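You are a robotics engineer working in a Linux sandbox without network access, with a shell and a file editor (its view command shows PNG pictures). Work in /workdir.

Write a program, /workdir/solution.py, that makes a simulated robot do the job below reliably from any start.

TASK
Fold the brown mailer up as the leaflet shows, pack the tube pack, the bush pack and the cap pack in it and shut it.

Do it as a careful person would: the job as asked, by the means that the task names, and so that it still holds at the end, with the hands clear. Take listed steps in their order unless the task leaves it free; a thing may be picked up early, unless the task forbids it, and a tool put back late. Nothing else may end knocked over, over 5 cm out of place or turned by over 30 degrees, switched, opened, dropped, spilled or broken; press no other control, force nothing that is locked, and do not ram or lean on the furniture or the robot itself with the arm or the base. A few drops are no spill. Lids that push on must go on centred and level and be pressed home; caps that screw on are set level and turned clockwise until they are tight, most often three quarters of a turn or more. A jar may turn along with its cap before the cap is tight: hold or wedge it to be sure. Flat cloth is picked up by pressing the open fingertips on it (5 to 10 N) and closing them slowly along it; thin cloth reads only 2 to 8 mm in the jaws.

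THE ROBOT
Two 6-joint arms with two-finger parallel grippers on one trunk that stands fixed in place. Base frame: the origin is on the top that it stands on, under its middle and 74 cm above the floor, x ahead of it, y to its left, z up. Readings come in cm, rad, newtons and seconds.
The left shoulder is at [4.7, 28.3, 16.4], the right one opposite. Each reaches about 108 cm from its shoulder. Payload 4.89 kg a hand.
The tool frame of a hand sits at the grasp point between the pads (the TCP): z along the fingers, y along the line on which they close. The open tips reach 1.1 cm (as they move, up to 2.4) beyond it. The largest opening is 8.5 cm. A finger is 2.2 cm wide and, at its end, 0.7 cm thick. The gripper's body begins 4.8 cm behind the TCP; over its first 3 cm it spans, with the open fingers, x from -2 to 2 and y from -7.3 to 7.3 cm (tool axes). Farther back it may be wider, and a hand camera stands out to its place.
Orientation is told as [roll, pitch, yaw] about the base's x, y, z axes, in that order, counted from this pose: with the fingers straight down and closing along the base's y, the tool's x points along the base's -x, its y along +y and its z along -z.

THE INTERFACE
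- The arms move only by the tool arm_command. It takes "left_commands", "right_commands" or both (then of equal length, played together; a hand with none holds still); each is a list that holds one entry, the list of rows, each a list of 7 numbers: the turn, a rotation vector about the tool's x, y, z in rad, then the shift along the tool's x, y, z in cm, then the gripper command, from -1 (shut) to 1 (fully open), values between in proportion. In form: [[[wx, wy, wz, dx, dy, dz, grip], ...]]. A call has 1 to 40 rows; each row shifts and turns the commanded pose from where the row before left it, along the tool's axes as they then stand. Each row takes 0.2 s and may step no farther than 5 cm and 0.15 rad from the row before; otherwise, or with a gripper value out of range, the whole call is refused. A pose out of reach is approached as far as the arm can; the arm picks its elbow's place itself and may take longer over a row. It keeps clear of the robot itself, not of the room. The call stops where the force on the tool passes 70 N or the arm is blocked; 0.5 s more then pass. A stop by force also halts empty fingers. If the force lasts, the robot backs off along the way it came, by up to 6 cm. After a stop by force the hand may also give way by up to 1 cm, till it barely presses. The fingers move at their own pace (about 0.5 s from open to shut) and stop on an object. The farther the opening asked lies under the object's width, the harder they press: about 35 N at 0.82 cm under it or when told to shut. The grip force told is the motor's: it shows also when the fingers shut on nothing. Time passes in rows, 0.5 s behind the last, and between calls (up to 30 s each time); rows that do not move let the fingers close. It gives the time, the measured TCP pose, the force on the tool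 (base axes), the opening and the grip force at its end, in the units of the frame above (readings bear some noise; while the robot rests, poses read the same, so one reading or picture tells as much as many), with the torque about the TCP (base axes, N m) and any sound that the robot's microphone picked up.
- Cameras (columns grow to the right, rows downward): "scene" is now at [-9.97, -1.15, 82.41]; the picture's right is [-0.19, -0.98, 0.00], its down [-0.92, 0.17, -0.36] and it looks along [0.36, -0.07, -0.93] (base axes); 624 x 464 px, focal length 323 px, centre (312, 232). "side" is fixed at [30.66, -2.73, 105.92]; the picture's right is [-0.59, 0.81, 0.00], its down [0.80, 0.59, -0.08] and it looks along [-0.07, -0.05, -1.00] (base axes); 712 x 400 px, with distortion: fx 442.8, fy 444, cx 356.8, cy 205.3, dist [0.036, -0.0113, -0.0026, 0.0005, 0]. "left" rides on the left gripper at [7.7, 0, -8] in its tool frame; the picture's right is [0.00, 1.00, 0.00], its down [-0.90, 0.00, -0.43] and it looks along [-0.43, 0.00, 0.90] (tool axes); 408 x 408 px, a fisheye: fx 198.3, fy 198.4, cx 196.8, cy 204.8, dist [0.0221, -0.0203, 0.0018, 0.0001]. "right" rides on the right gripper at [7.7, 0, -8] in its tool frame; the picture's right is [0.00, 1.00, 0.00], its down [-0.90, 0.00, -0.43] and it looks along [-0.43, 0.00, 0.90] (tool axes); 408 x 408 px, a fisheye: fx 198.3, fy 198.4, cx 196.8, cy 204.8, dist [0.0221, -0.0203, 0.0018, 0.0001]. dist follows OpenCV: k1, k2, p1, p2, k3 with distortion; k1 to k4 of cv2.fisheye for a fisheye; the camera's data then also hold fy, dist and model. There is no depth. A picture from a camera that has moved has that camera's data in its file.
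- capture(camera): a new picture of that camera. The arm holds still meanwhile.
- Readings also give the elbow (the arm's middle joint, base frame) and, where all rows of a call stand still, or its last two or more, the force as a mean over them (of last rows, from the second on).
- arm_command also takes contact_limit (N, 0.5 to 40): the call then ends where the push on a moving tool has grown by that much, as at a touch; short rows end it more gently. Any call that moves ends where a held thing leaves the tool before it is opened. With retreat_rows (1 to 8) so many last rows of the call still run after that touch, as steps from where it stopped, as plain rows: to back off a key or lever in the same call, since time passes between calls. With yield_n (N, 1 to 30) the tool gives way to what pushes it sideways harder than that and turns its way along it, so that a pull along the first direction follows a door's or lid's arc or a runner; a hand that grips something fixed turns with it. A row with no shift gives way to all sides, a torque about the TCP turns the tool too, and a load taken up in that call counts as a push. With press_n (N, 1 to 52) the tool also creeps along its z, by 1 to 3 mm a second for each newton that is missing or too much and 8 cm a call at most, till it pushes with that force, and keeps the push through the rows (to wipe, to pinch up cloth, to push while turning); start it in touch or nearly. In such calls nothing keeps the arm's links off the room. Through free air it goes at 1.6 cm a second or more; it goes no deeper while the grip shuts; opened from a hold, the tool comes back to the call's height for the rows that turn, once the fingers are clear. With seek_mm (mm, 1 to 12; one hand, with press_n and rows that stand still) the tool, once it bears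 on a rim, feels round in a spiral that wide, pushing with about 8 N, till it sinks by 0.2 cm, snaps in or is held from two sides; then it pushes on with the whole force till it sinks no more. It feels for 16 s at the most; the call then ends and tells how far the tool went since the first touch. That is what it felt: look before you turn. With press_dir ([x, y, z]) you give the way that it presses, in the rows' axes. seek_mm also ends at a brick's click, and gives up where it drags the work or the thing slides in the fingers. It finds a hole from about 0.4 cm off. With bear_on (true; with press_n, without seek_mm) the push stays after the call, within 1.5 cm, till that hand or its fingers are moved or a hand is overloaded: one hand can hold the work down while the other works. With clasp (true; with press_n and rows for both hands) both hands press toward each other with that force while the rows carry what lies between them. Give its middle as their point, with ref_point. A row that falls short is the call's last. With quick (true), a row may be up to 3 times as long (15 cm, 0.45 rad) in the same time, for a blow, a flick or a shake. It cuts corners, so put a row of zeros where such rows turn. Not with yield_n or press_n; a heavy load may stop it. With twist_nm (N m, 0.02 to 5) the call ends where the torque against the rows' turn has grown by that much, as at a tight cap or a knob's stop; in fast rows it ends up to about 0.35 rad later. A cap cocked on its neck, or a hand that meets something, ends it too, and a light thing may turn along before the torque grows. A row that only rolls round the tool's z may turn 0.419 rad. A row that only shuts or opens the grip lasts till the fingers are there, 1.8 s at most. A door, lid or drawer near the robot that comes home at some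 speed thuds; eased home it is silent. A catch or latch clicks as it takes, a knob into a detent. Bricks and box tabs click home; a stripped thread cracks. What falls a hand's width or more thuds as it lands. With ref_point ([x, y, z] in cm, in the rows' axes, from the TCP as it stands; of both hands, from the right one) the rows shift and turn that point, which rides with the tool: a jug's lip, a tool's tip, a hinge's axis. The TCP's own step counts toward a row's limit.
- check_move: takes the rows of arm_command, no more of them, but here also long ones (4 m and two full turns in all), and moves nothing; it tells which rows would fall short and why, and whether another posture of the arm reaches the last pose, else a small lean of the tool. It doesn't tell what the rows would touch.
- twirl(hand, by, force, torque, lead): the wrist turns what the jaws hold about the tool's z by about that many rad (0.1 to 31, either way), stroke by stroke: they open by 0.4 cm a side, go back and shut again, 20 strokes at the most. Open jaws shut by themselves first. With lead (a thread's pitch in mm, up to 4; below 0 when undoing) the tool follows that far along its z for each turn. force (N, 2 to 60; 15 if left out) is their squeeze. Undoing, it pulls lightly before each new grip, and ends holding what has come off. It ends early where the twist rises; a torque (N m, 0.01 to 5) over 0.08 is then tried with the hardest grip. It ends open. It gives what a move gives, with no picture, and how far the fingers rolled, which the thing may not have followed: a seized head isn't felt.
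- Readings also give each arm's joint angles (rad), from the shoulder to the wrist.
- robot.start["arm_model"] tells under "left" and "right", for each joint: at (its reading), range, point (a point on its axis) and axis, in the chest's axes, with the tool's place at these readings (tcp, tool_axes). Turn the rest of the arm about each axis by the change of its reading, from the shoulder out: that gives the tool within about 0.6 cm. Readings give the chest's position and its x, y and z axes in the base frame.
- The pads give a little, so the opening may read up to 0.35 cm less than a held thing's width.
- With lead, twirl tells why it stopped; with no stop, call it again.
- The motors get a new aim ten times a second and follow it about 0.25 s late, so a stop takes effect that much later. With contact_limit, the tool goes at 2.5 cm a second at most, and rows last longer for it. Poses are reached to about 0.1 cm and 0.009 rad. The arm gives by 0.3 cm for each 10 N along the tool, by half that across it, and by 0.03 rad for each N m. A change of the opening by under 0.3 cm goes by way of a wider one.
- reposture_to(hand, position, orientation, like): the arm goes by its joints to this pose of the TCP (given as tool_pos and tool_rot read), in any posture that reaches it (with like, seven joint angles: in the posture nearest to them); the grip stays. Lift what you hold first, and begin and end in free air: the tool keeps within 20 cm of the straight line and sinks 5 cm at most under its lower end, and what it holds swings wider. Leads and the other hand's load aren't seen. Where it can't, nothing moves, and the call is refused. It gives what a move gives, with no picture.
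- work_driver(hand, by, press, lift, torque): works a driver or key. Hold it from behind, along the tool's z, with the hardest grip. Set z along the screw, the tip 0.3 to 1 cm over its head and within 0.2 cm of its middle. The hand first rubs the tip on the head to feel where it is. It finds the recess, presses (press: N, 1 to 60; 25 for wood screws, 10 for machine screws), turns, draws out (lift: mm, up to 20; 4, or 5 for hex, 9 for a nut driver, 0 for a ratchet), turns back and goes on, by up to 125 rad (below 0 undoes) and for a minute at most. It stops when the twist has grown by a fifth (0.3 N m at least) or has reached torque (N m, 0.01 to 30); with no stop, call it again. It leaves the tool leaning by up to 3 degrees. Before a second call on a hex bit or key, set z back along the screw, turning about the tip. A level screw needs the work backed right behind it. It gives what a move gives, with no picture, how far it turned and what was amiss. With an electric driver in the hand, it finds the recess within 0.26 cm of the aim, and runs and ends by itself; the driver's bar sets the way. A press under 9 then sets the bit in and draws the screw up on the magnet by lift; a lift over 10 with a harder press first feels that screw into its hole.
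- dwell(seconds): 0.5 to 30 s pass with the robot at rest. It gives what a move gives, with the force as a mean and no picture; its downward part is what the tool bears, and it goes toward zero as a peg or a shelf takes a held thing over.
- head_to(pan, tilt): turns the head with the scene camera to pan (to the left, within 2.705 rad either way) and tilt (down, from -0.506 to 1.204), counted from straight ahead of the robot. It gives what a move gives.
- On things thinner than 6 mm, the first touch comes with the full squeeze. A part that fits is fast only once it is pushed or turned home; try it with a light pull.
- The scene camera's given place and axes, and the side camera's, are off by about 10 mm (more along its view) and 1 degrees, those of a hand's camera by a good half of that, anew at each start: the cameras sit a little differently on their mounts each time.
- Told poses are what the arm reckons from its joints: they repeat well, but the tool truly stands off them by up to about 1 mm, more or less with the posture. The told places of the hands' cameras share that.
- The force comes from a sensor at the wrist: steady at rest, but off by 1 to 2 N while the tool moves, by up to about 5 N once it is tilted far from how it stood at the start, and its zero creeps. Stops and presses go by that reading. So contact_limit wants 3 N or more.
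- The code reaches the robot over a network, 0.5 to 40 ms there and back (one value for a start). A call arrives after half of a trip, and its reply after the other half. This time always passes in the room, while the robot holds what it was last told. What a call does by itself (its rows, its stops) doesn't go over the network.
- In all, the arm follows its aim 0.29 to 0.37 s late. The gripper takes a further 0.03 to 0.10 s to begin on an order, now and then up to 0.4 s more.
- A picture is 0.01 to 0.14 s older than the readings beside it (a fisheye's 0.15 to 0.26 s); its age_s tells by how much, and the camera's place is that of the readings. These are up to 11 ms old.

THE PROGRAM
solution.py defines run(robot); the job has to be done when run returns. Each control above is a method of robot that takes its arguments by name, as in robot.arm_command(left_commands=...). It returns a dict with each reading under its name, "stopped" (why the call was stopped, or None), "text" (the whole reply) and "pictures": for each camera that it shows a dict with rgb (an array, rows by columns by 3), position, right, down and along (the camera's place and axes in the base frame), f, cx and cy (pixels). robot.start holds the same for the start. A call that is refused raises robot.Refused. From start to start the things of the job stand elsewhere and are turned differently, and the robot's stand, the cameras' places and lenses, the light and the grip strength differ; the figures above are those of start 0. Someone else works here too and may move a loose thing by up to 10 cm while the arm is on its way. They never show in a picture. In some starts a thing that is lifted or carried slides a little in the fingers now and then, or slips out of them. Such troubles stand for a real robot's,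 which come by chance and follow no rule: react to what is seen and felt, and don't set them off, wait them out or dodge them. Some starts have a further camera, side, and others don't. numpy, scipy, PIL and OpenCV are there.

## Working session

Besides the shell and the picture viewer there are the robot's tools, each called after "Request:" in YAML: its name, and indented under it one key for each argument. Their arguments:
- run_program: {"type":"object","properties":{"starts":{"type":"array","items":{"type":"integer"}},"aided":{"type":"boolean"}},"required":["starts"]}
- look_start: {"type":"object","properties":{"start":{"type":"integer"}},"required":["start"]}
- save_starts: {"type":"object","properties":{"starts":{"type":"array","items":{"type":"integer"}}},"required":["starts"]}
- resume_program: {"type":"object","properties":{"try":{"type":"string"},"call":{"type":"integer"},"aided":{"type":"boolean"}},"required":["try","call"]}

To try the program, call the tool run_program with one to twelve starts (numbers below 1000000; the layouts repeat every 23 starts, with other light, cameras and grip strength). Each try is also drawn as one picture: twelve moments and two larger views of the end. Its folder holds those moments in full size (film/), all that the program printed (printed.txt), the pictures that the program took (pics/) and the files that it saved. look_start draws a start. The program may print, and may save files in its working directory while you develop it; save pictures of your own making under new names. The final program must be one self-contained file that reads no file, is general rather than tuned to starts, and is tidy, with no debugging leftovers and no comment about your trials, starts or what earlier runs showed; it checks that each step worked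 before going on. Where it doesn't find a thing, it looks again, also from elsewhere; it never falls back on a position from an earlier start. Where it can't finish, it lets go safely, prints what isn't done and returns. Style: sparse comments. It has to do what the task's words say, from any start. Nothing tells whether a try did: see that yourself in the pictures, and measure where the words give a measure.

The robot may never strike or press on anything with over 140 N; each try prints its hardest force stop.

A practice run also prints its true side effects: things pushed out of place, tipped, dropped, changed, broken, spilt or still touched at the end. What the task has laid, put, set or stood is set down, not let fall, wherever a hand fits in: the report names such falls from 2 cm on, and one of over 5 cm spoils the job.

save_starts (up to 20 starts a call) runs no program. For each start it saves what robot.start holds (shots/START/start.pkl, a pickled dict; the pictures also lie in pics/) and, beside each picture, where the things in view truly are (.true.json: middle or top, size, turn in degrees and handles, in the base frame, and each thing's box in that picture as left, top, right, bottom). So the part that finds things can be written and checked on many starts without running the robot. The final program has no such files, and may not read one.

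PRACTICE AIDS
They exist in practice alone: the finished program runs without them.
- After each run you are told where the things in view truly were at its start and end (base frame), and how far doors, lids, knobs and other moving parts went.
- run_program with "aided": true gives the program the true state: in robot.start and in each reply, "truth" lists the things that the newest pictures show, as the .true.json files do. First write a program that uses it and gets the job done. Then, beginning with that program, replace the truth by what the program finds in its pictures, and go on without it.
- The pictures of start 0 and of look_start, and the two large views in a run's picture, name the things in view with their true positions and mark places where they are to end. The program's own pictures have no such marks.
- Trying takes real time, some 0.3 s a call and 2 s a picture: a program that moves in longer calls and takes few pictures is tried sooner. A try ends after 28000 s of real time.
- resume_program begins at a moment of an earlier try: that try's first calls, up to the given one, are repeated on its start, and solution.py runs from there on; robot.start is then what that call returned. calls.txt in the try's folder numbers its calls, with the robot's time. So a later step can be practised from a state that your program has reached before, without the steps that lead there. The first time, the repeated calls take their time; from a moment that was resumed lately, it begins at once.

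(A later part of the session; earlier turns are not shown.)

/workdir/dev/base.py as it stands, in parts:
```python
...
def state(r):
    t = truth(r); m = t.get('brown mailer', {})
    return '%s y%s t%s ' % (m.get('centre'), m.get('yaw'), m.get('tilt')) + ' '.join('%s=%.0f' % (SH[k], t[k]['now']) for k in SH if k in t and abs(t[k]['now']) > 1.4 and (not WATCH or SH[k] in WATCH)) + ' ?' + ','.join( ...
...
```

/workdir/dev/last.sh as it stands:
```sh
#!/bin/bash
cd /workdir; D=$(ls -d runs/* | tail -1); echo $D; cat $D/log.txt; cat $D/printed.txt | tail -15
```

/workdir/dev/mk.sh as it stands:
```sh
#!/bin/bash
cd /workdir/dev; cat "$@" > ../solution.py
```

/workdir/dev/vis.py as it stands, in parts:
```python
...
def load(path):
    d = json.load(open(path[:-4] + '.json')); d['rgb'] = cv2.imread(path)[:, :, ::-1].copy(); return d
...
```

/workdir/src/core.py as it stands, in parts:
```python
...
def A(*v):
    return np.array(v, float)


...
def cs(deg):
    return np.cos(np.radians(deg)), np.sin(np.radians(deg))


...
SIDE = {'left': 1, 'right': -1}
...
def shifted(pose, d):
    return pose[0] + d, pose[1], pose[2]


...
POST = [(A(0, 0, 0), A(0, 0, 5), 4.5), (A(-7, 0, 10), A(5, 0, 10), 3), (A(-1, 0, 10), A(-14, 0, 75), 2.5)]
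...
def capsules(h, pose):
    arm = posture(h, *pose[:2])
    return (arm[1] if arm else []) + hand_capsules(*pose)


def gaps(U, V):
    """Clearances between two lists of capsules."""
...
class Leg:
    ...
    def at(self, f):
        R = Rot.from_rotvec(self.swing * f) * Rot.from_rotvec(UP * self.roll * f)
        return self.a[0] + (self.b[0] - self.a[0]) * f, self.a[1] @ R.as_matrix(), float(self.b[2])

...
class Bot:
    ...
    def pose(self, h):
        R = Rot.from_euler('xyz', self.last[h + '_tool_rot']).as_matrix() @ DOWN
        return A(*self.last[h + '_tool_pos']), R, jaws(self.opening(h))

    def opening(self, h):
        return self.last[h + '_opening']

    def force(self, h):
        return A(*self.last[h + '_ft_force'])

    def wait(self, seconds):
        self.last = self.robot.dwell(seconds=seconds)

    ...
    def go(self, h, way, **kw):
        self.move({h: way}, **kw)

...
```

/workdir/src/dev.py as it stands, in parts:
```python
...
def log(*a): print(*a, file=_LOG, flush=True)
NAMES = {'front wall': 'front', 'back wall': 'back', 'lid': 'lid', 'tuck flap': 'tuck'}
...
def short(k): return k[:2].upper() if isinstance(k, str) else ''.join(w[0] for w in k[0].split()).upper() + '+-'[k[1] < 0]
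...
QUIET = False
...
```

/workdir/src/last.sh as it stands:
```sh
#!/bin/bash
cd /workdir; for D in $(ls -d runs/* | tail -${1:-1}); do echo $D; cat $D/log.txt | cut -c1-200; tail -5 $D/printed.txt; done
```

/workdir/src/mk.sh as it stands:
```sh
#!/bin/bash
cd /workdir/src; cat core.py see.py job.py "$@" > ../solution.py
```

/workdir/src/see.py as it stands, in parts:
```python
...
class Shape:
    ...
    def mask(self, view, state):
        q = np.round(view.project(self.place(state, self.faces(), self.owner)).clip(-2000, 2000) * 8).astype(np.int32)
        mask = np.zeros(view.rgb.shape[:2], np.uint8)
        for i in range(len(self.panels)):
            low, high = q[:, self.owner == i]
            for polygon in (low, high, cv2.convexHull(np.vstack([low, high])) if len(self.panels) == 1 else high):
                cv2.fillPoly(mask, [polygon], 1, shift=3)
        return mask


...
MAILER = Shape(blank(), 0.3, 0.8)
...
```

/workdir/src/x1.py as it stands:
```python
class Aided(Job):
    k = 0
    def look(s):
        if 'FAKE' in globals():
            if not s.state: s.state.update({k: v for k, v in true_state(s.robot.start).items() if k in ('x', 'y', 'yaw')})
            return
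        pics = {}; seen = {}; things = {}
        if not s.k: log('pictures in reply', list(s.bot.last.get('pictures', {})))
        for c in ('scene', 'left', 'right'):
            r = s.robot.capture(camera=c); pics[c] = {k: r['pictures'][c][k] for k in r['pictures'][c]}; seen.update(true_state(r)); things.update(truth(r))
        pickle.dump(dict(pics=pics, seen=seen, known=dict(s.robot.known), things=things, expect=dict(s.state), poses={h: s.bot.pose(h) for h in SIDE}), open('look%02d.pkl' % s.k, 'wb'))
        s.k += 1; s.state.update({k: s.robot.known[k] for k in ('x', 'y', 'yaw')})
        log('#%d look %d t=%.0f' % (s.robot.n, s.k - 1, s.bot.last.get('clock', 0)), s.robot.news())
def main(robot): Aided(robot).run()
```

View /workdir/runs/043_start46/film.png

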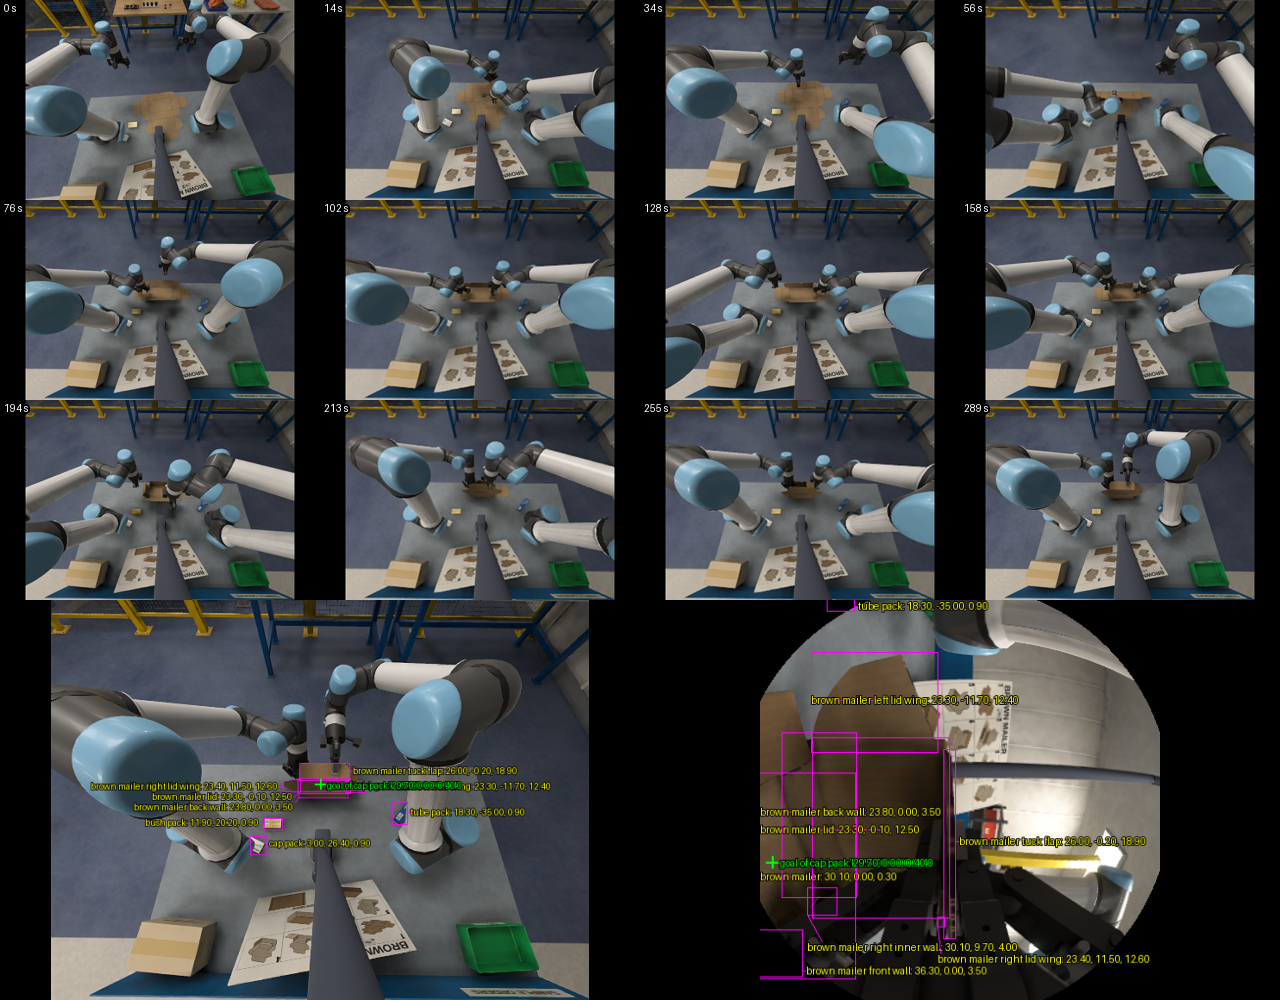

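```bash
cd /workdir; sed -n 92,104p runs/043_start46/calls.txt | cut -c1-200; cd src; cat > x2.py <<'E'
def dump(j, tag):
    k = j.robot.known; b = j.bot
    log(tag, ' '.join('%s=%.1f' % (short(n), k[n]) for n in NAMES.values() if n in k and n[0] != 'wing' and n not in ('tuck',)), '@%.1f,%.1f,%.0f' % (k['x'], k['y'], k['yaw']), 'z%.2f' % b.pose('left')[0][2], 'op%.2f' % b.opening('left'), np.round(b.force('left')), np.round(b.force('right')))
def main(robot):
    global QUIET; QUIET = True
    j = Aided(robot); b = j.bot; j.state.update(x=31.6, y=-0.4, yaw=90); m = 1; w = 'left'
    def see():
        for c in ('scene', 'left', 'right'): robot.capture(camera=c)
    b.cmd['right'] = (*b.cmd['right'][:2], -1)
    def P(u, z, lean, gap, finger=1):
        (c, s), half = cs(lean), finger * max(gap, 1) / 2
        return j.at(u - half * c, 2.5, z + half * s + 0.9, 90, 0, lean, 33, gap, m)
    see(); dump(j, 'start')
    for z in (1.0, 0.6, 0.3, 0, -0.3, -0.6, -0.9, -1.2):
        b.go(w, [P(10.5, z, 0, 0.9)] * 2, step=0.2); see(); dump(j, 'z%.1f' % z); log(b.heard)
    b.go(w, [P(10.5, -0.3, 0, 0.9)] * 2, step=0.2)
    for k in range(3):
        b.go('right', [shifted(b.cmd['right'], A(0.6, 0, 0))] * 2, step=0.2); see(); dump(j, 'lid fwd'); log(b.heard)
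E
./mk.sh dev.py x1.py x2.py
```

```text
92 200.9 s arm_command
93 200.9 s capture
94 201.0 s capture
95 201.0 s capture
96 204.5 s arm_command
97 210.5 s arm_command
98 212.8 s arm_command
99 215.0 s arm_command
100 216.1 s arm_command
101 219.2 s arm_command
102 221.0 s arm_command
103 223.3 s arm_command
104 226.6 s arm_command
```

Request:
resume_program:
  try: "043_start46"
  call: 99
  aided: true

```text
start 46: the program ran to its end; ended at 236 s after 50 calls; force stops 0; side effects: mailer flap is still touched; mailer right side is still touched; mailer right roll is still touched; picture: runs/044_start46/film.png
truly, at the start (base frame, cm): brown mailer middle [27.7, -2.8, 0.2], turned 96.0 degrees; tube pack middle [18.3, -35.0, 0.9], turned 138.0 degrees; brown mailer inside top [27.3, -2.9, 0.3], turned 96.0 degrees; bush pack middle [11.9, 20.2, 0.9], turned 90.0 degrees; cap pack middle [3.0, 26.4, 0.9], turned 66.0 degrees; brown mailer right front ear middle [35.5, 10.6, 0.2], turned to -0.0 degrees (shut 90.0, open 0.0); brown mailer right inner wall middle [25.7, 17.8, 0.2], turned to 0.0 degrees (shut 90.0, open 0.0); brown mailer right wall top middle [26.1, 14.3, 0.2], turned to 0.0 degrees (shut 90.0, open 0.0); brown mailer right outer wall middle [26.4, 10.7, 0.2], turned to -0.0 degrees (shut 90.0, open 0.0); brown mailer front wall middle [36.8, -1.9, 0.2], turned to 0.0 degrees (shut 90.0, open 0.0); brown mailer left front ear middle [37.9, -14.5, 0.2], turned to -0.0 degrees (shut 90.0, open 0.0); brown mailer right back ear middle [17.5, 8.9, 0.2], turned to 0.0 degrees (shut 90.0, open 0.0)
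truly, at the end (base frame, cm): brown mailer middle [31.5, -0.4, 0.2], turned 90.0 degrees; tube pack middle [18.3, -35.0, 0.9], turned 138.0 degrees; brown mailer inside top [31.1, -0.4, 0.3], turned 90.0 degrees; bush pack middle [11.9, 20.2, 0.9], turned 90.0 degrees; cap pack middle [3.0, 26.4, 0.9], turned 66.0 degrees; brown mailer right inner wall middle [31.5, 9.3, 3.4], turned to 90.0 degrees (shut 90.0, open 0.0); brown mailer right outer wall middle [31.5, 9.9, 3.4], turned to 89.6 degrees (shut 90.0, open 0.0); brown mailer right back ear middle [28.0, 9.6, 3.4], turned to 89.5 degrees (shut 90.0, open 0.0); brown mailer right wall top middle [31.5, 9.6, 6.7], turned to 90.4 degrees (shut 90.0, open 0.0); brown mailer tuck flap middle [25.9, -0.4, 21.0], turned to -2.7 degrees (shut 90.0, open 0.0); brown mailer right front ear middle [35.1, 9.6, 3.5], turned to 89.5 degrees (shut 90.0, open 0.0); brown mailer right lid wing middle [25.6, 11.2, 12.4], turned to 0.2 degrees (shut 90.0, open 0.0); brown mailer lid middle [25.6, -0.4, 12.4], turned to 6.1 degrees (shut 90.0, open 0.0); brown mailer back wall middle [25.5, -0.5, 3.4], turned to 87.0 degrees (shut 90.0, open 0.0); brown mailer front wall middle [37.8, -0.4, 3.4], turned to 84.4 degrees (shut 90.0, open 0.0); brown mailer left lid wing middle [25.7, -12.1, 12.5], turned to 0.7 degrees (shut 90.0, open 0.0)
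truly, parts that move: brown mailer right front ear turns from 90 (shut) to 0 (open) degrees: -0 at the start, -24.3 to 148.2 on the way, 89.5 at the end; brown mailer right inner wall turns from 90 (shut) to 0 (open) degrees: 0 at the start, 0 to 143.1 on the way, 90 at the end; brown mailer right wall top turns from 90 (shut) to 0 (open) degrees: 0 at the start, -0.2 to 90.4 on the way, 90.4 at the end; brown mailer right outer wall turns from 90 (shut) to 0 (open) degrees: -0 at the start, -2.2 to 90.5 on the way, 89.6 at the end; brown mailer front wall turns from 90 (shut) to 0 (open) degrees: 0 at the start, -17.7 to 143.8 on the way, 84.4 at the end; brown mailer left front ear turns from 90 (shut) to 0 (open) degrees: -0 at the start, -16.5 to 149 on the way, 86.1 at the end; brown mailer right back ear turns from 90 (shut) to 0 (open) degrees: 0 at the start, -0.3 to 131.6 on the way, 89.5 at the end; brown mailer left outer wall turns from 90 (shut) to 0 (open) degrees: -0 at the start, -0 to 0.2 on the way, 0 at the end
```

```bash
cd /workdir; src/last.sh
```

```text
runs/044_start46
start FR=83.4 BA=84.3 LI=2.0 FE+=90.0 BE+=90.0 O+=90.4 T+=58.0 I+=120.2 @31.5,-0.4,90 z4.76 op0.91 [-2.  2.  3.] [ 0. -1. -0.]
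z1.0 FR=83.4 BA=84.4 LI=2.1 FE+=90.0 BE+=90.0 O+=90.4 T+=58.0 I+=120.2 @31.4,-0.4,90 z4.01 op1.05 [-1.  3.  4.] [ 0. -1. -1.]

z0.6 FR=83.4 BA=84.4 LI=2.1 FE+=90.0 BE+=90.0 O+=90.4 T+=58.7 I+=119.8 @31.4,-0.4,90 z3.65 op1.05 [-2.  2.  6.] [ 0. -1. -1.]

z0.3 FR=83.4 BA=84.4 LI=2.1 FE+=90.0 BE+=90.0 O+=90.4 T+=59.9 I+=118.9 @31.5,-0.4,90 z3.56 op1.01 [-2.  2. 13.] [ 0. -1. -0.]

z0.0 FR=83.4 BA=84.4 LI=2.1 FE+=89.5 BE+=89.5 O+=89.6 T+=79.2 I+=100.2 @31.5,-0.4,90 z3.36 op1.05 [-3.  3. 16.] [ 0. -0. -1.]

z-0.3 FR=83.5 BA=84.4 LI=2.0 FE+=89.5 BE+=89.5 O+=89.6 T+=81.2 I+=99.1 @31.5,-0.4,90 z3.30 op1.01 [-5.  3. 25.] [ 0. -1.  0.]
heard: click, click
z-0.6 FR=83.8 BA=84.4 LI=2.0 FE+=89.5 BE+=89.5 O+=89.6 T+=85.7 I+=94.7 @31.5,-0.4,90 z3.23 op1.05 [-6.  5. 34.] [ 0. -1.  0.]
heard: click, click
z-0.9 FR=84.0 BA=84.4 LI=1.9 FE+=89.5 BE+=89.5 O+=89.6 T+=88.8 I+=91.6 @31.5,-0.4,90 z3.16 op1.05 [-6.  5. 41.] [ 1. -1. -0.]
heard: click, click
z-1.2 FR=84.2 BA=84.4 LI=1.9 FE+=89.5 BE+=89.5 O+=89.6 T+=90.2 I+=90.2 @31.5,-0.4,90 z3.10 op1.05 [-10.   4.  51.] [ 1. -1.  0.]
heard: click, click
lid fwd FR=84.4 BA=84.4 LI=4.3 FE+=89.5 BE+=89.5 O+=89.5 T+=90.4 I+=90.0 @31.5,-0.5,90 z3.23 op0.94 [-2.  1. 22.] [-1. -0. -0.]
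heard: click, click
lid fwd FR=84.4 BA=85.5 LI=5.8 FE+=89.5 BE+=89.5 O+=89.6 T+=90.4 I+=90.0 @31.5,-0.4,90 z3.23 op0.94 [-2.  2. 22.] [-1. -2.  2.]
heard: click, click
lid fwd FR=84.4 BA=87.0 LI=6.1 FE+=89.5 BE+=89.5 O+=89.6 T+=90.4 I+=90.0 @31.5,-0.4,90 z3.23 op0.94 [-2.  2. 23.] [-1. -2.  2.]
heard: click, click
real 96
```

```bash
cd /workdir/src; python3 - <<'E'
s=open('x2.py').read()
i=s.index("    for z in (1.0")
s=s[:i]+'''    b.go(w, [P(10.5, -0.6, 0, 0.9)] * 3, step=0.2); see(); dump(j, 'fast'); log(b.heard)
    b.wait(2); see(); dump(j, 'wait'); log(b.heard)
    b.go(w, [P(10.5, -1.1, 0, 0.9)] * 2, step=0.2); see(); dump(j, 'more'); log(b.heard)
'''
open('x2.py','w').write(s)
E
./mk.sh dev.py x1.py x2.py; sed -n '/^100 /p;/^99 /p' ../runs/043_start46/calls.txt; ls ../runs/043_start46/ ../runs/043_start46/film
```

```text
99 215.0 s arm_command
100 216.1 s arm_command
../runs/043_start46/:
calls.txt
film
film.png
log.txt
look00.pkl
look01.pkl
look02.pkl
look03.pkl
look04.pkl
look05.pkl
look06.pkl
look07.pkl
look08.pkl
look09.pkl
look10.pkl
look11.pkl
look12.pkl
pics
printed.txt
solution.py

../runs/043_start46/film:
00_0s.png
01_14s.png
02_34s.png
03_56s.png
04_76s.png
05_102s.png
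06_128s.png
07_158s.png
08_194s.png
09_213s.png
10_255s.png
11_289s.png
```

Request:
resume_program:
  try: "043_start46"
  call: 99
  aided: true

```text
start 46: the program ran to its end; ended at 225 s after 17 calls; force stops 0; side effects: mailer flap is still touched; mailer right side is still touched; mailer right roll is still touched; picture: runs/045_start46/film.png
truly, at the start (base frame, cm): brown mailer middle [27.7, -2.8, 0.2], turned 96.0 degrees; tube pack middle [18.3, -35.0, 0.9], turned 138.0 degrees; brown mailer inside top [27.3, -2.9, 0.3], turned 96.0 degrees; bush pack middle [11.9, 20.2, 0.9], turned 90.0 degrees; cap pack middle [3.0, 26.4, 0.9], turned 66.0 degrees; brown mailer right front ear middle [35.5, 10.6, 0.2], turned to -0.0 degrees (shut 90.0, open 0.0); brown mailer right inner wall middle [25.7, 17.8, 0.2], turned to 0.0 degrees (shut 90.0, open 0.0); brown mailer right wall top middle [26.1, 14.3, 0.2], turned to 0.0 degrees (shut 90.0, open 0.0); brown mailer right outer wall middle [26.4, 10.7, 0.2], turned to -0.0 degrees (shut 90.0, open 0.0); brown mailer front wall middle [36.8, -1.9, 0.2], turned to 0.0 degrees (shut 90.0, open 0.0); brown mailer left front ear middle [37.9, -14.5, 0.2], turned to -0.0 degrees (shut 90.0, open 0.0); brown mailer right back ear middle [17.5, 8.9, 0.2], turned to 0.0 degrees (shut 90.0, open 0.0)
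truly, at the end (base frame, cm): brown mailer middle [31.5, -0.5, 0.2], turned 90.0 degrees; tube pack middle [18.3, -35.0, 0.9], turned 138.0 degrees; brown mailer inside top [31.1, -0.5, 0.3], turned 90.0 degrees; bush pack middle [11.9, 20.2, 0.9], turned 90.0 degrees; cap pack middle [3.0, 26.4, 0.9], turned 66.0 degrees; brown mailer right inner wall middle [31.4, 9.3, 3.5], turned to 92.9 degrees (shut 90.0, open 0.0); brown mailer right outer wall middle [31.4, 9.9, 3.4], turned to 89.6 degrees (shut 90.0, open 0.0); brown mailer right back ear middle [27.9, 9.6, 3.5], turned to 89.5 degrees (shut 90.0, open 0.0); brown mailer right wall top middle [31.4, 9.6, 6.7], turned to 87.4 degrees (shut 90.0, open 0.0); brown mailer tuck flap middle [24.2, -0.4, 21.0], turned to 3.3 degrees (shut 90.0, open 0.0); brown mailer right lid wing middle [24.5, 11.2, 12.4], turned to 0.2 degrees (shut 90.0, open 0.0); brown mailer lid middle [24.6, -0.4, 12.4], turned to 2.0 degrees (shut 90.0, open 0.0); brown mailer back wall middle [25.3, -0.5, 3.4], turned to 84.3 degrees (shut 90.0, open 0.0); brown mailer front wall middle [37.7, -0.4, 3.4], turned to 83.8 degrees (shut 90.0, open 0.0); brown mailer left lid wing middle [24.6, -12.1, 12.5], turned to 0.7 degrees (shut 90.0, open 0.0); brown mailer left front ear middle [35.2, -10.6, 3.6], turned to 85.7 degrees (shut 90.0, open 0.0)
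truly, parts that move: brown mailer right front ear turns from 90 (shut) to 0 (open) degrees: -0 at the start, -0 to -0 on the way, -0 at the end; brown mailer right inner wall turns from 90 (shut) to 0 (open) degrees: 0 at the start, 0 to 121.4 on the way, 92.9 at the end; brown mailer right wall top turns from 90 (shut) to 0 (open) degrees: 0 at the start, 0 to 87.4 on the way, 87.4 at the end; brown mailer right outer wall turns from 90 (shut) to 0 (open) degrees: -0 at the start, -0 to 90.4 on the way, 89.6 at the end; brown mailer front wall turns from 90 (shut) to 0 (open) degrees: 0 at the start, 0 to 83.8 on the way, 83.8 at the end; brown mailer left front ear turns from 90 (shut) to 0 (open) degrees: -0 at the start, -0 to 85.7 on the way, 85.7 at the end; brown mailer right back ear turns from 90 (shut) to 0 (open) degrees: 0 at the start, 0 to 90 on the way, 89.5 at the end; brown mailer tuck flap turns from 90 (shut) to 0 (open) degrees: 3.4 at the start, 3.3 to 3.4 on the way, 3.3 at the end
```

```bash
cd /workdir; src/last.sh
```

```text
runs/045_start46
start FR=83.4 BA=84.3 LI=2.0 BE+=90.0 O+=90.4 T+=58.0 I+=120.2 BE-=74.0 @31.5,-0.4,90 z4.76 op0.91 [-2.  2.  3.] [ 0. -1. -0.]
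fast FR=83.4 BA=84.4 LI=2.1 BE+=89.6 O+=89.9 T+=69.4 I+=109.4 FE-=85.7 BE-=74.0 @31.5,-0.4,90 z3.34 op1.05 [-6.  6. 36.] [ 0. -0. -1.]

wait FR=83.4 BA=84.4 LI=2.1 BE+=89.6 O+=89.9 T+=69.4 I+=109.4 FE-=85.7 BE-=74.0 @31.5,-0.4,90 z3.34 op1.05 [-6.  6. 36.] [ 1. -1. -0.]

more FR=83.8 BA=84.3 LI=2.0 BE+=89.5 O+=89.6 T+=87.4 I+=93.0 FE-=85.7 BE-=74.0 @31.5,-0.5,90 z3.18 op1.05 [-8.  3. 49.] [ 1. -1.  0.]
heard: click, click
real 34
```

```bash
cd /workdir; cat > dev/looks.py <<'E'
import sys,pickle,cv2,numpy as np
run=sys.argv[1]; ks=[int(k) for k in sys.argv[2].split(',')]
rows=[]
for k in ks:
    d=pickle.load(open(f'/workdir/runs/{run}/look{k:02d}.pkl','rb'))
    ims=[]
    for c in ('scene','left','right'):
        if c not in d['pics']: continue
        im=d['pics'][c]['rgb']
        if c=='scene': im=im[60:300,190:430]
        im=cv2.resize(im,(272,272),interpolation=cv2.INTER_AREA).copy(); cv2.putText(im,f'{k}{c[0]}',(3,14),0,0.5,(255,255,0),1); ims.append(im)
    rows.append(np.hstack(ims))
if len(rows)%2: rows.append(rows[0]*0)
cv2.imwrite('/workdir/pics/m.png',np.vstack([np.hstack(rows[i:i+2]) for i in range(0,len(rows),2)])[...,::-1])
E
python3 dev/looks.py 043_start49 0,1,2,3,4,5,6,7
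```

```text
(no output)
```

View /workdir/pics/m.png

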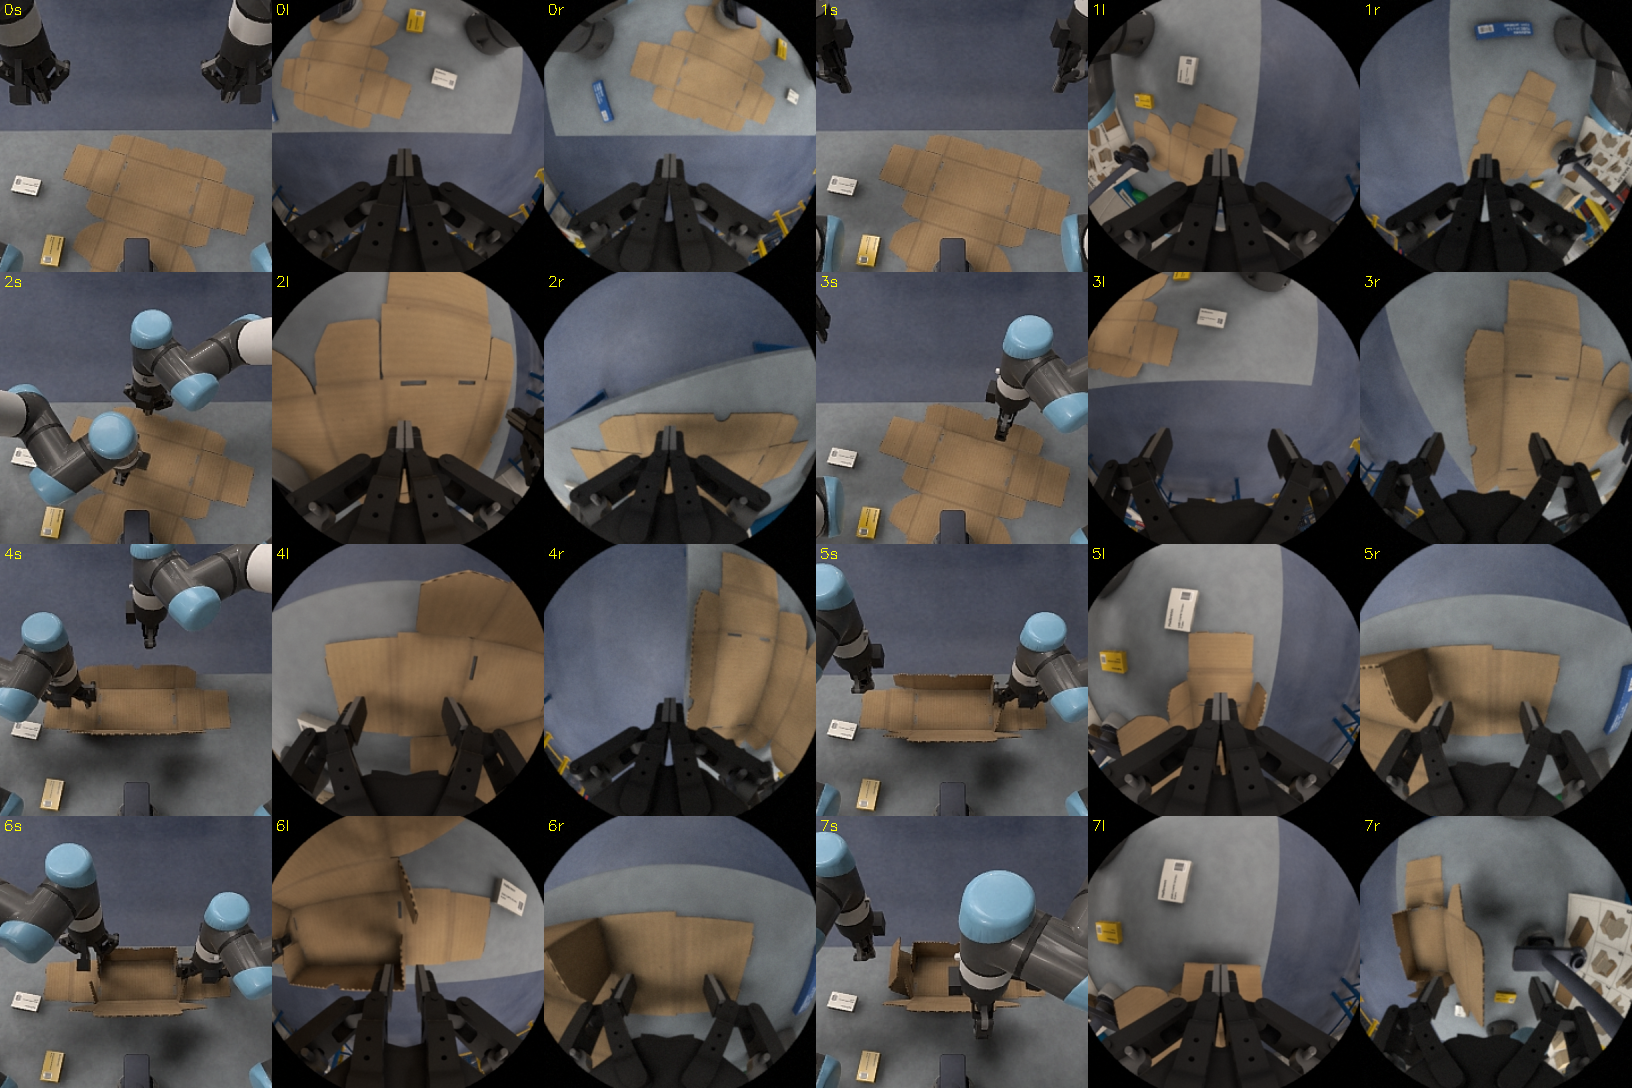

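```bash
cd /workdir/src; cat > view.py <<'E'


# ---------------------------------------------------------------- pictures

def sample(image, q):
    flat = q.reshape(-1, 2).astype(np.float32)
    flat = np.pad(flat, ((0, -len(flat) % 256), (0, 0))).reshape(-1, 256, 2)
    got = cv2.remap(image, flat, None, cv2.INTER_LINEAR, borderMode=cv2.BORDER_CONSTANT)
    return got.reshape(-1, *image.shape[2:])[:q.size // 2].reshape(*q.shape[:-1], *image.shape[2:])


class View:
    """A picture with its camera; mount is that camera's offset (cm, degrees) from where it is said to be."""

    def __init__(self, name, picture, mount, robot_parts):
        self.name, self.rgb, self.mount = name, picture['rgb'].astype(np.float32), mount
        self.eye, self.axes = A(*picture['position']), np.array([picture[k] for k in ('right', 'down', 'along')])
        self.f, self.centre = A(picture['f'], picture.get('fy', picture['f'])), A(picture['cx'], picture['cy']) - 0.5
        self.fisheye, self.dist = picture.get('model') == 'fisheye', np.resize([*picture.get('dist', ()), 0, 0, 0, 0, 0], 5)
        rows, cols = self.rgb.shape[:2]
        q = (np.stack(np.meshgrid(np.arange(0, cols, 4), np.arange(0, rows, 4)), -1) + 1.5 - self.centre) / self.f
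        r = np.linalg.norm(q, axis=-1, keepdims=True) + 1e-9
        angle = r if self.fisheye else np.arctan(r)
        rays = np.concatenate([q / r * np.sin(angle), np.cos(angle)], -1).reshape(-1, 3) @ self.axes
        ends = self.eye + rays * (self.eye[2] / np.maximum(-rays[:, 2:], self.eye[2] / 200))
        parts = [c for c, gap in zip(robot_parts, gaps([(self.eye, self.eye, 0)], robot_parts)[0]) if gap > 1]
        clear = gaps([(self.eye, end, 0) for end in ends], parts).min(1) > 0.4
        whole = lambda cells: cv2.resize(cells.reshape(q.shape[:2]).astype(np.float32), (cols, rows)) > 0.9
        self.clear = whole(clear & (r.ravel() < 1.03))
        self.table = self.clear & whole((np.abs(ends[:, 0] - 18) < 15) & (np.abs(ends[:, 1]) < 48) & (ends[:, 2] < 0.1))

    def project(self, P, mount=None):
        m = self.mount if mount is None else mount
        x, y, z = np.moveaxis(((P - self.eye) @ self.axes.T - m[:3]) @ Rot.from_rotvec(np.radians(m[3:])).as_matrix(), -1, 0)
        k = self.dist
        if self.fisheye:
            r = np.hypot(x, y) + 1e-9
            a = np.minimum(np.arctan2(r, z), 1.7)
            s = a * np.polyval([*k[3::-1], 1], a * a) / r
            x, y = x * s, y * s
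        else:
            x, y = (np.clip(t / np.maximum(z, 0.1), -2, 2) for t in (x, y))
            r2 = np.minimum(x * x + y * y, 1.6)
            s = np.polyval([k[4], k[1], k[0], 1], r2)
            x, y = (x * s + 2 * k[2] * x * y + k[3] * (r2 + 2 * x * x), y * s + k[2] * (r2 + 2 * y * y) + 2 * k[3] * x * y)
        return np.stack([x, y], -1) * self.f + self.centre
E
cat > ../dev/vt.py <<'E'
import sys,pickle,glob,json,time
src='/workdir/src/'
exec(open(src+'core.py').read()+open(src+'see.py').read()+open(src+'view.py').read())
def look(run,k): return pickle.load(open(f'/workdir/runs/{run}/look{k:02d}.pkl','rb'))
def looks(run): return [pickle.load(open(f,'rb')) for f in sorted(glob.glob(f'/workdir/runs/{run}/look*.pkl'))]
def parts(d): return POST+sum((capsules(h,d['poses'][h]) for h in SIDE),[])
def tstate(d): return {**{k:v for k,v in d['expect'].items()},**d['known']}
def save(ims,n=4,size=None,name='m'):
    ims=[cv2.resize(np.uint8(np.clip(i,0,255)),size or (408,408),interpolation=cv2.INTER_AREA) for i in ims]
    while len(ims)%n: ims.append(ims[0]*0)
    cv2.imwrite(f'/workdir/pics/{name}.png',np.vstack([np.hstack(ims[i:i+n]) for i in range(0,len(ims),n)])[...,::-1])
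E
cd ../dev; cat > t1.py <<'E'
exec(open('vt.py').read())
ims=[]
for run in ('043_start46','043_start49','043_start60','043_start65'):
    L=looks(run)
    for k in (0,2,6):
        if k>=len(L): continue
        d=L[k]; out=''
        for c in ('scene','left','right'):
            t=time.time(); v=View(c,d['pics'][c],np.zeros(6),parts(d)); t=time.time()-t
            M=MAILER.mask(v,tstate(d)); K=np.ones((15,15),np.uint8)
            card=(cv2.erode(M,K)>0)&v.clear; tab=(cv2.dilate(M,K)==0)&v.table
            b=cv2.GaussianBlur(v.rgb,(0,0),0.8); ch=(b[...,0]-b[...,2])/(b.sum(-1)+1)
            f=lambda m: '%s %s'%(np.round(np.median(b[m],0)).astype(int),np.round(np.percentile(ch[m],[5,50,95]),2)) if m.sum()>50 else '-'
            print(run[-2:],k,c[0],'card',f(card),'table',f(tab))
            if run[-2:]=='49':
                im=v.rgb.copy(); im[~v.clear]=im[~v.clear]*0.6+(80,0,80); im[cv2.morphologyEx(M,cv2.MORPH_GRADIENT,np.ones((2,2),np.uint8))>0]=(0,255,0); ims.append(im)
print(t)
save(ims,3)
E
python3 t1.py
```

```text
Traceback (most recent call last):
  File "/workdir/dev/t1.py", line 10, in <module>
    M=MAILER.mask(v,tstate(d)); K=np.ones((15,15),np.uint8)
  File "<string>", line 313, in mask
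cv2.error: OpenCV(4.12.0) /io/opencv/modules/imgproc/src/drawing.cpp:2426: error: (-215:Assertion failed) p.checkVector(2, CV_32S) > 0 in function 'fillPoly'
```

View /workdir/pics/m.png

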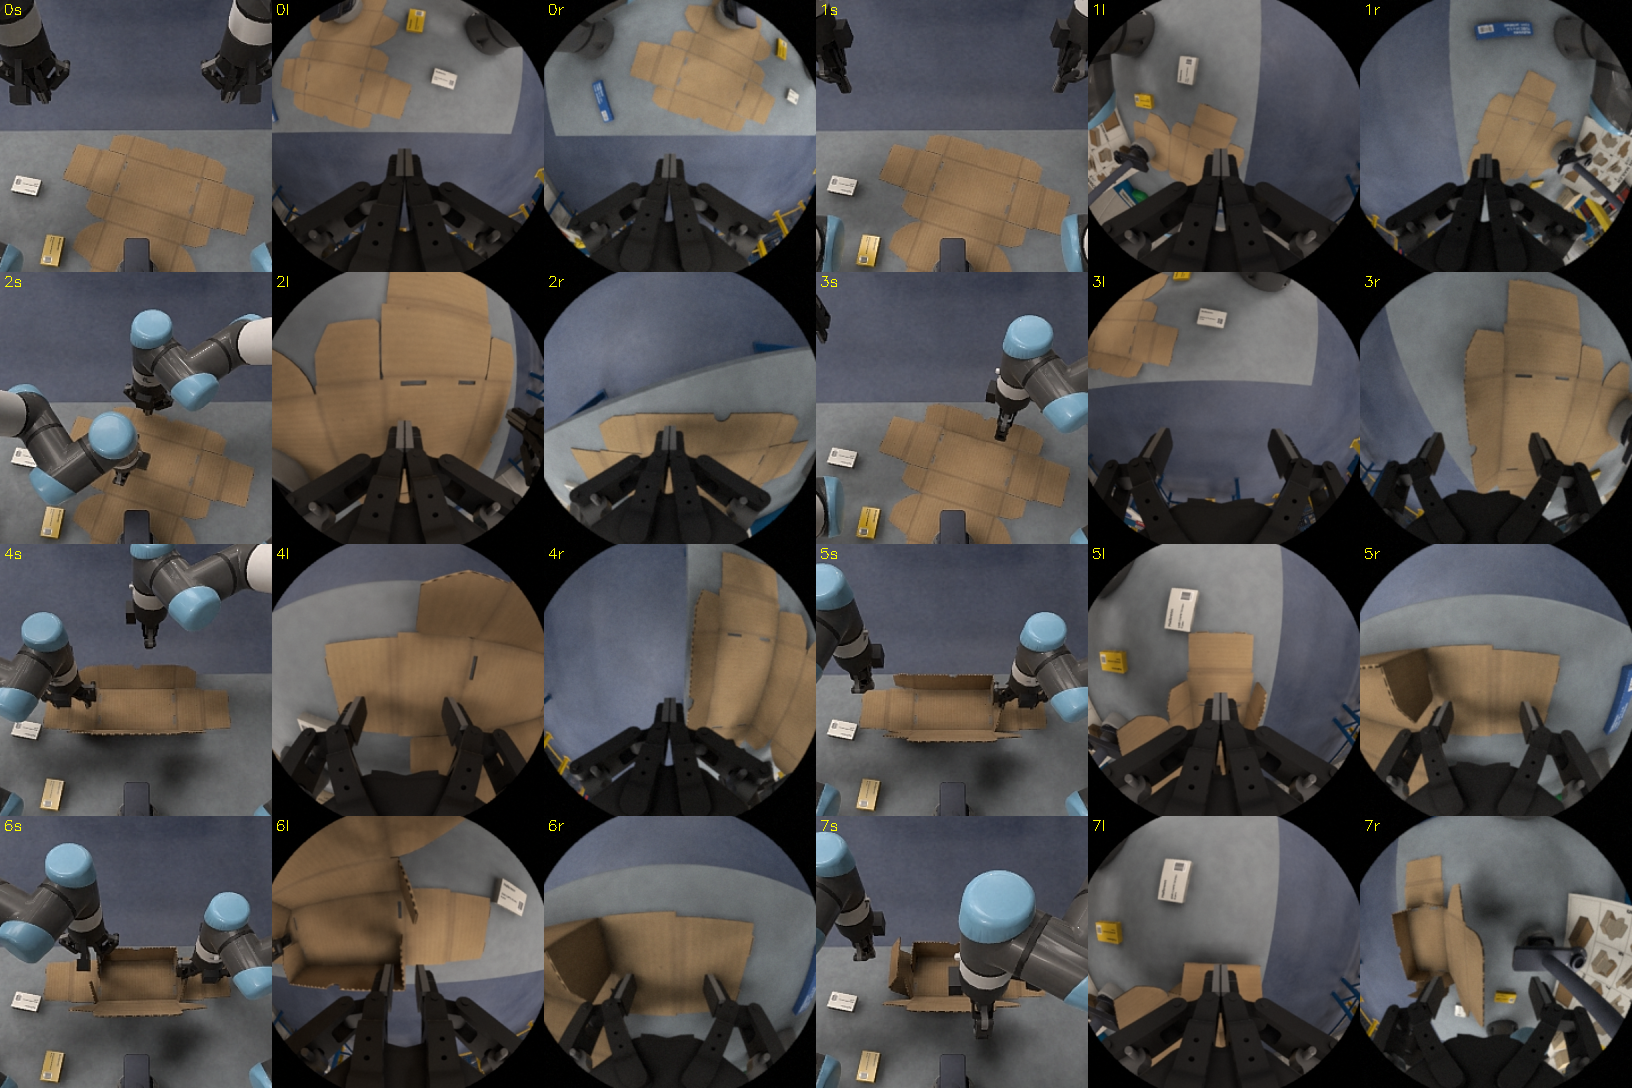

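```bash
cd /workdir/src; sed -i 's/low, high = q\[:, self.owner == i\]/low, high = np.ascontiguousarray(q[:, self.owner == i])/' see.py; cd ../dev; python3 t1.py
```

```text
46 0 s card [126 101  72] [0.17 0.18 0.19] table [97 99 99] [-0.08 -0.01  0.04]
46 0 l card [149 119  84] [0.17 0.18 0.19] table [128 128 123] [-0.    0.    0.11]
46 0 r card [143 122  90] [0.14 0.15 0.16] table [101 109 112] [-0.2  -0.04 -0.02]
46 2 s card [110  88  63] [0.17 0.18 0.19] table [89 92 93] [-0.14 -0.01  0.06]
46 2 l card [122  97  69] [0.17 0.19 0.2 ] table [112 114 115] [-0.26 -0.    0.09]
46 2 r card [123 103  76] [0.15 0.15 0.16] table [36 34 32] [-0.04  0.04  0.06]
46 6 s card [91 73 52] [0.17 0.19 0.24] table [79 82 81] [-0.06 -0.01  0.02]
46 6 l card [97 76 53] [0.18 0.19 0.26] table [118 118 114] [-0.    0.    0.15]
46 6 r card [95 80 59] [0.15 0.16 0.27] table [ 98 106 109] [-0.05 -0.04 -0.03]
49 0 s card [136 108  78] [0.17 0.18 0.19] table [110 111 111] [-0.03 -0.    0.04]
49 0 l card [138 108  77] [0.18 0.19 0.2 ] table [111 110 108] [0.   0.   0.05]
49 0 r card [163 134  98] [0.15 0.16 0.17] table [119 124 128] [-0.15 -0.02  0.01]
49 2 s card [114  91  66] [0.17 0.18 0.19] table [106 107 108] [-0.1  -0.    0.04]
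49 2 l card [137 107  76] [0.18 0.19 0.2 ] table [100  98  90] [0.   0.   0.19]
49 2 r card [125 103  75] [0.15 0.16 0.17] table [131 132 130] [-0.02 -0.02  0.03]
49 6 s card [103  81  58] [0.17 0.19 0.21] table [93 93 94] [-0.01 -0.    0.03]
49 6 l card [104  80  56] [0.18 0.2  0.26] table [99 98 97] [0.   0.01 0.05]
49 6 r card [107  87  63] [0.16 0.17 0.25] table [ 98 103 106] [-0.05 -0.02  0.04]
60 0 s card [163 132  91] [0.17 0.19 0.19] table [128 130 126] [-0.07  0.01  0.02]
60 0 l card [173 139  96] [0.18 0.19 0.2 ] table [139 139 133] [0.01 0.02 0.05]
60 0 r card [180 149 107] [0.16 0.17 0.17] table [132 136 137] [-0.13 -0.01  0.01]
60 2 s card [144 116  80] [0.18 0.19 0.2 ] table [115 118 116] [-0.12  0.01  0.03]
60 2 l card [146 116  79] [0.19 0.2  0.21] table [39 36 33] [0.01 0.06 0.07]
60 2 r card [152 123  88] [0.17 0.17 0.18] table [46 41 36] [-0.01  0.08  0.09]
60 6 s card [115  91  62] [0.17 0.2  0.26] table [107 109 107] [-0.03  0.01  0.02]
60 6 l card [127  98  66] [0.19 0.21 0.27] table [132 132 125] [0.01 0.02 0.02]
60 6 r card [137 110  79] [0.17 0.18 0.25] table [127 131 132] [-0.03 -0.01  0.05]
65 0 s card [119  99  72] [0.15 0.16 0.17] table [ 95 101 102] [-0.11 -0.02 -0.01]
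65 0 l card [172 135  99] [0.17 0.18 0.19] table [155 153 154] [-0.01  0.    0.05]
65 0 r card [133 109  82] [0.15 0.16 0.17] table [ 98 103 108] [-0.18 -0.03 -0.  ]
65 2 s card [111  92  67] [0.15 0.16 0.17] table [ 98 104 104] [-0.03 -0.02  0.02]
65 2 l card [147 114  84] [0.04 0.18 0.19] table [115 115 117] [-0.13 -0.    0.04]
65 2 r card [126 103  77] [0.15 0.16 0.17] table -
0.06302785873413086
```

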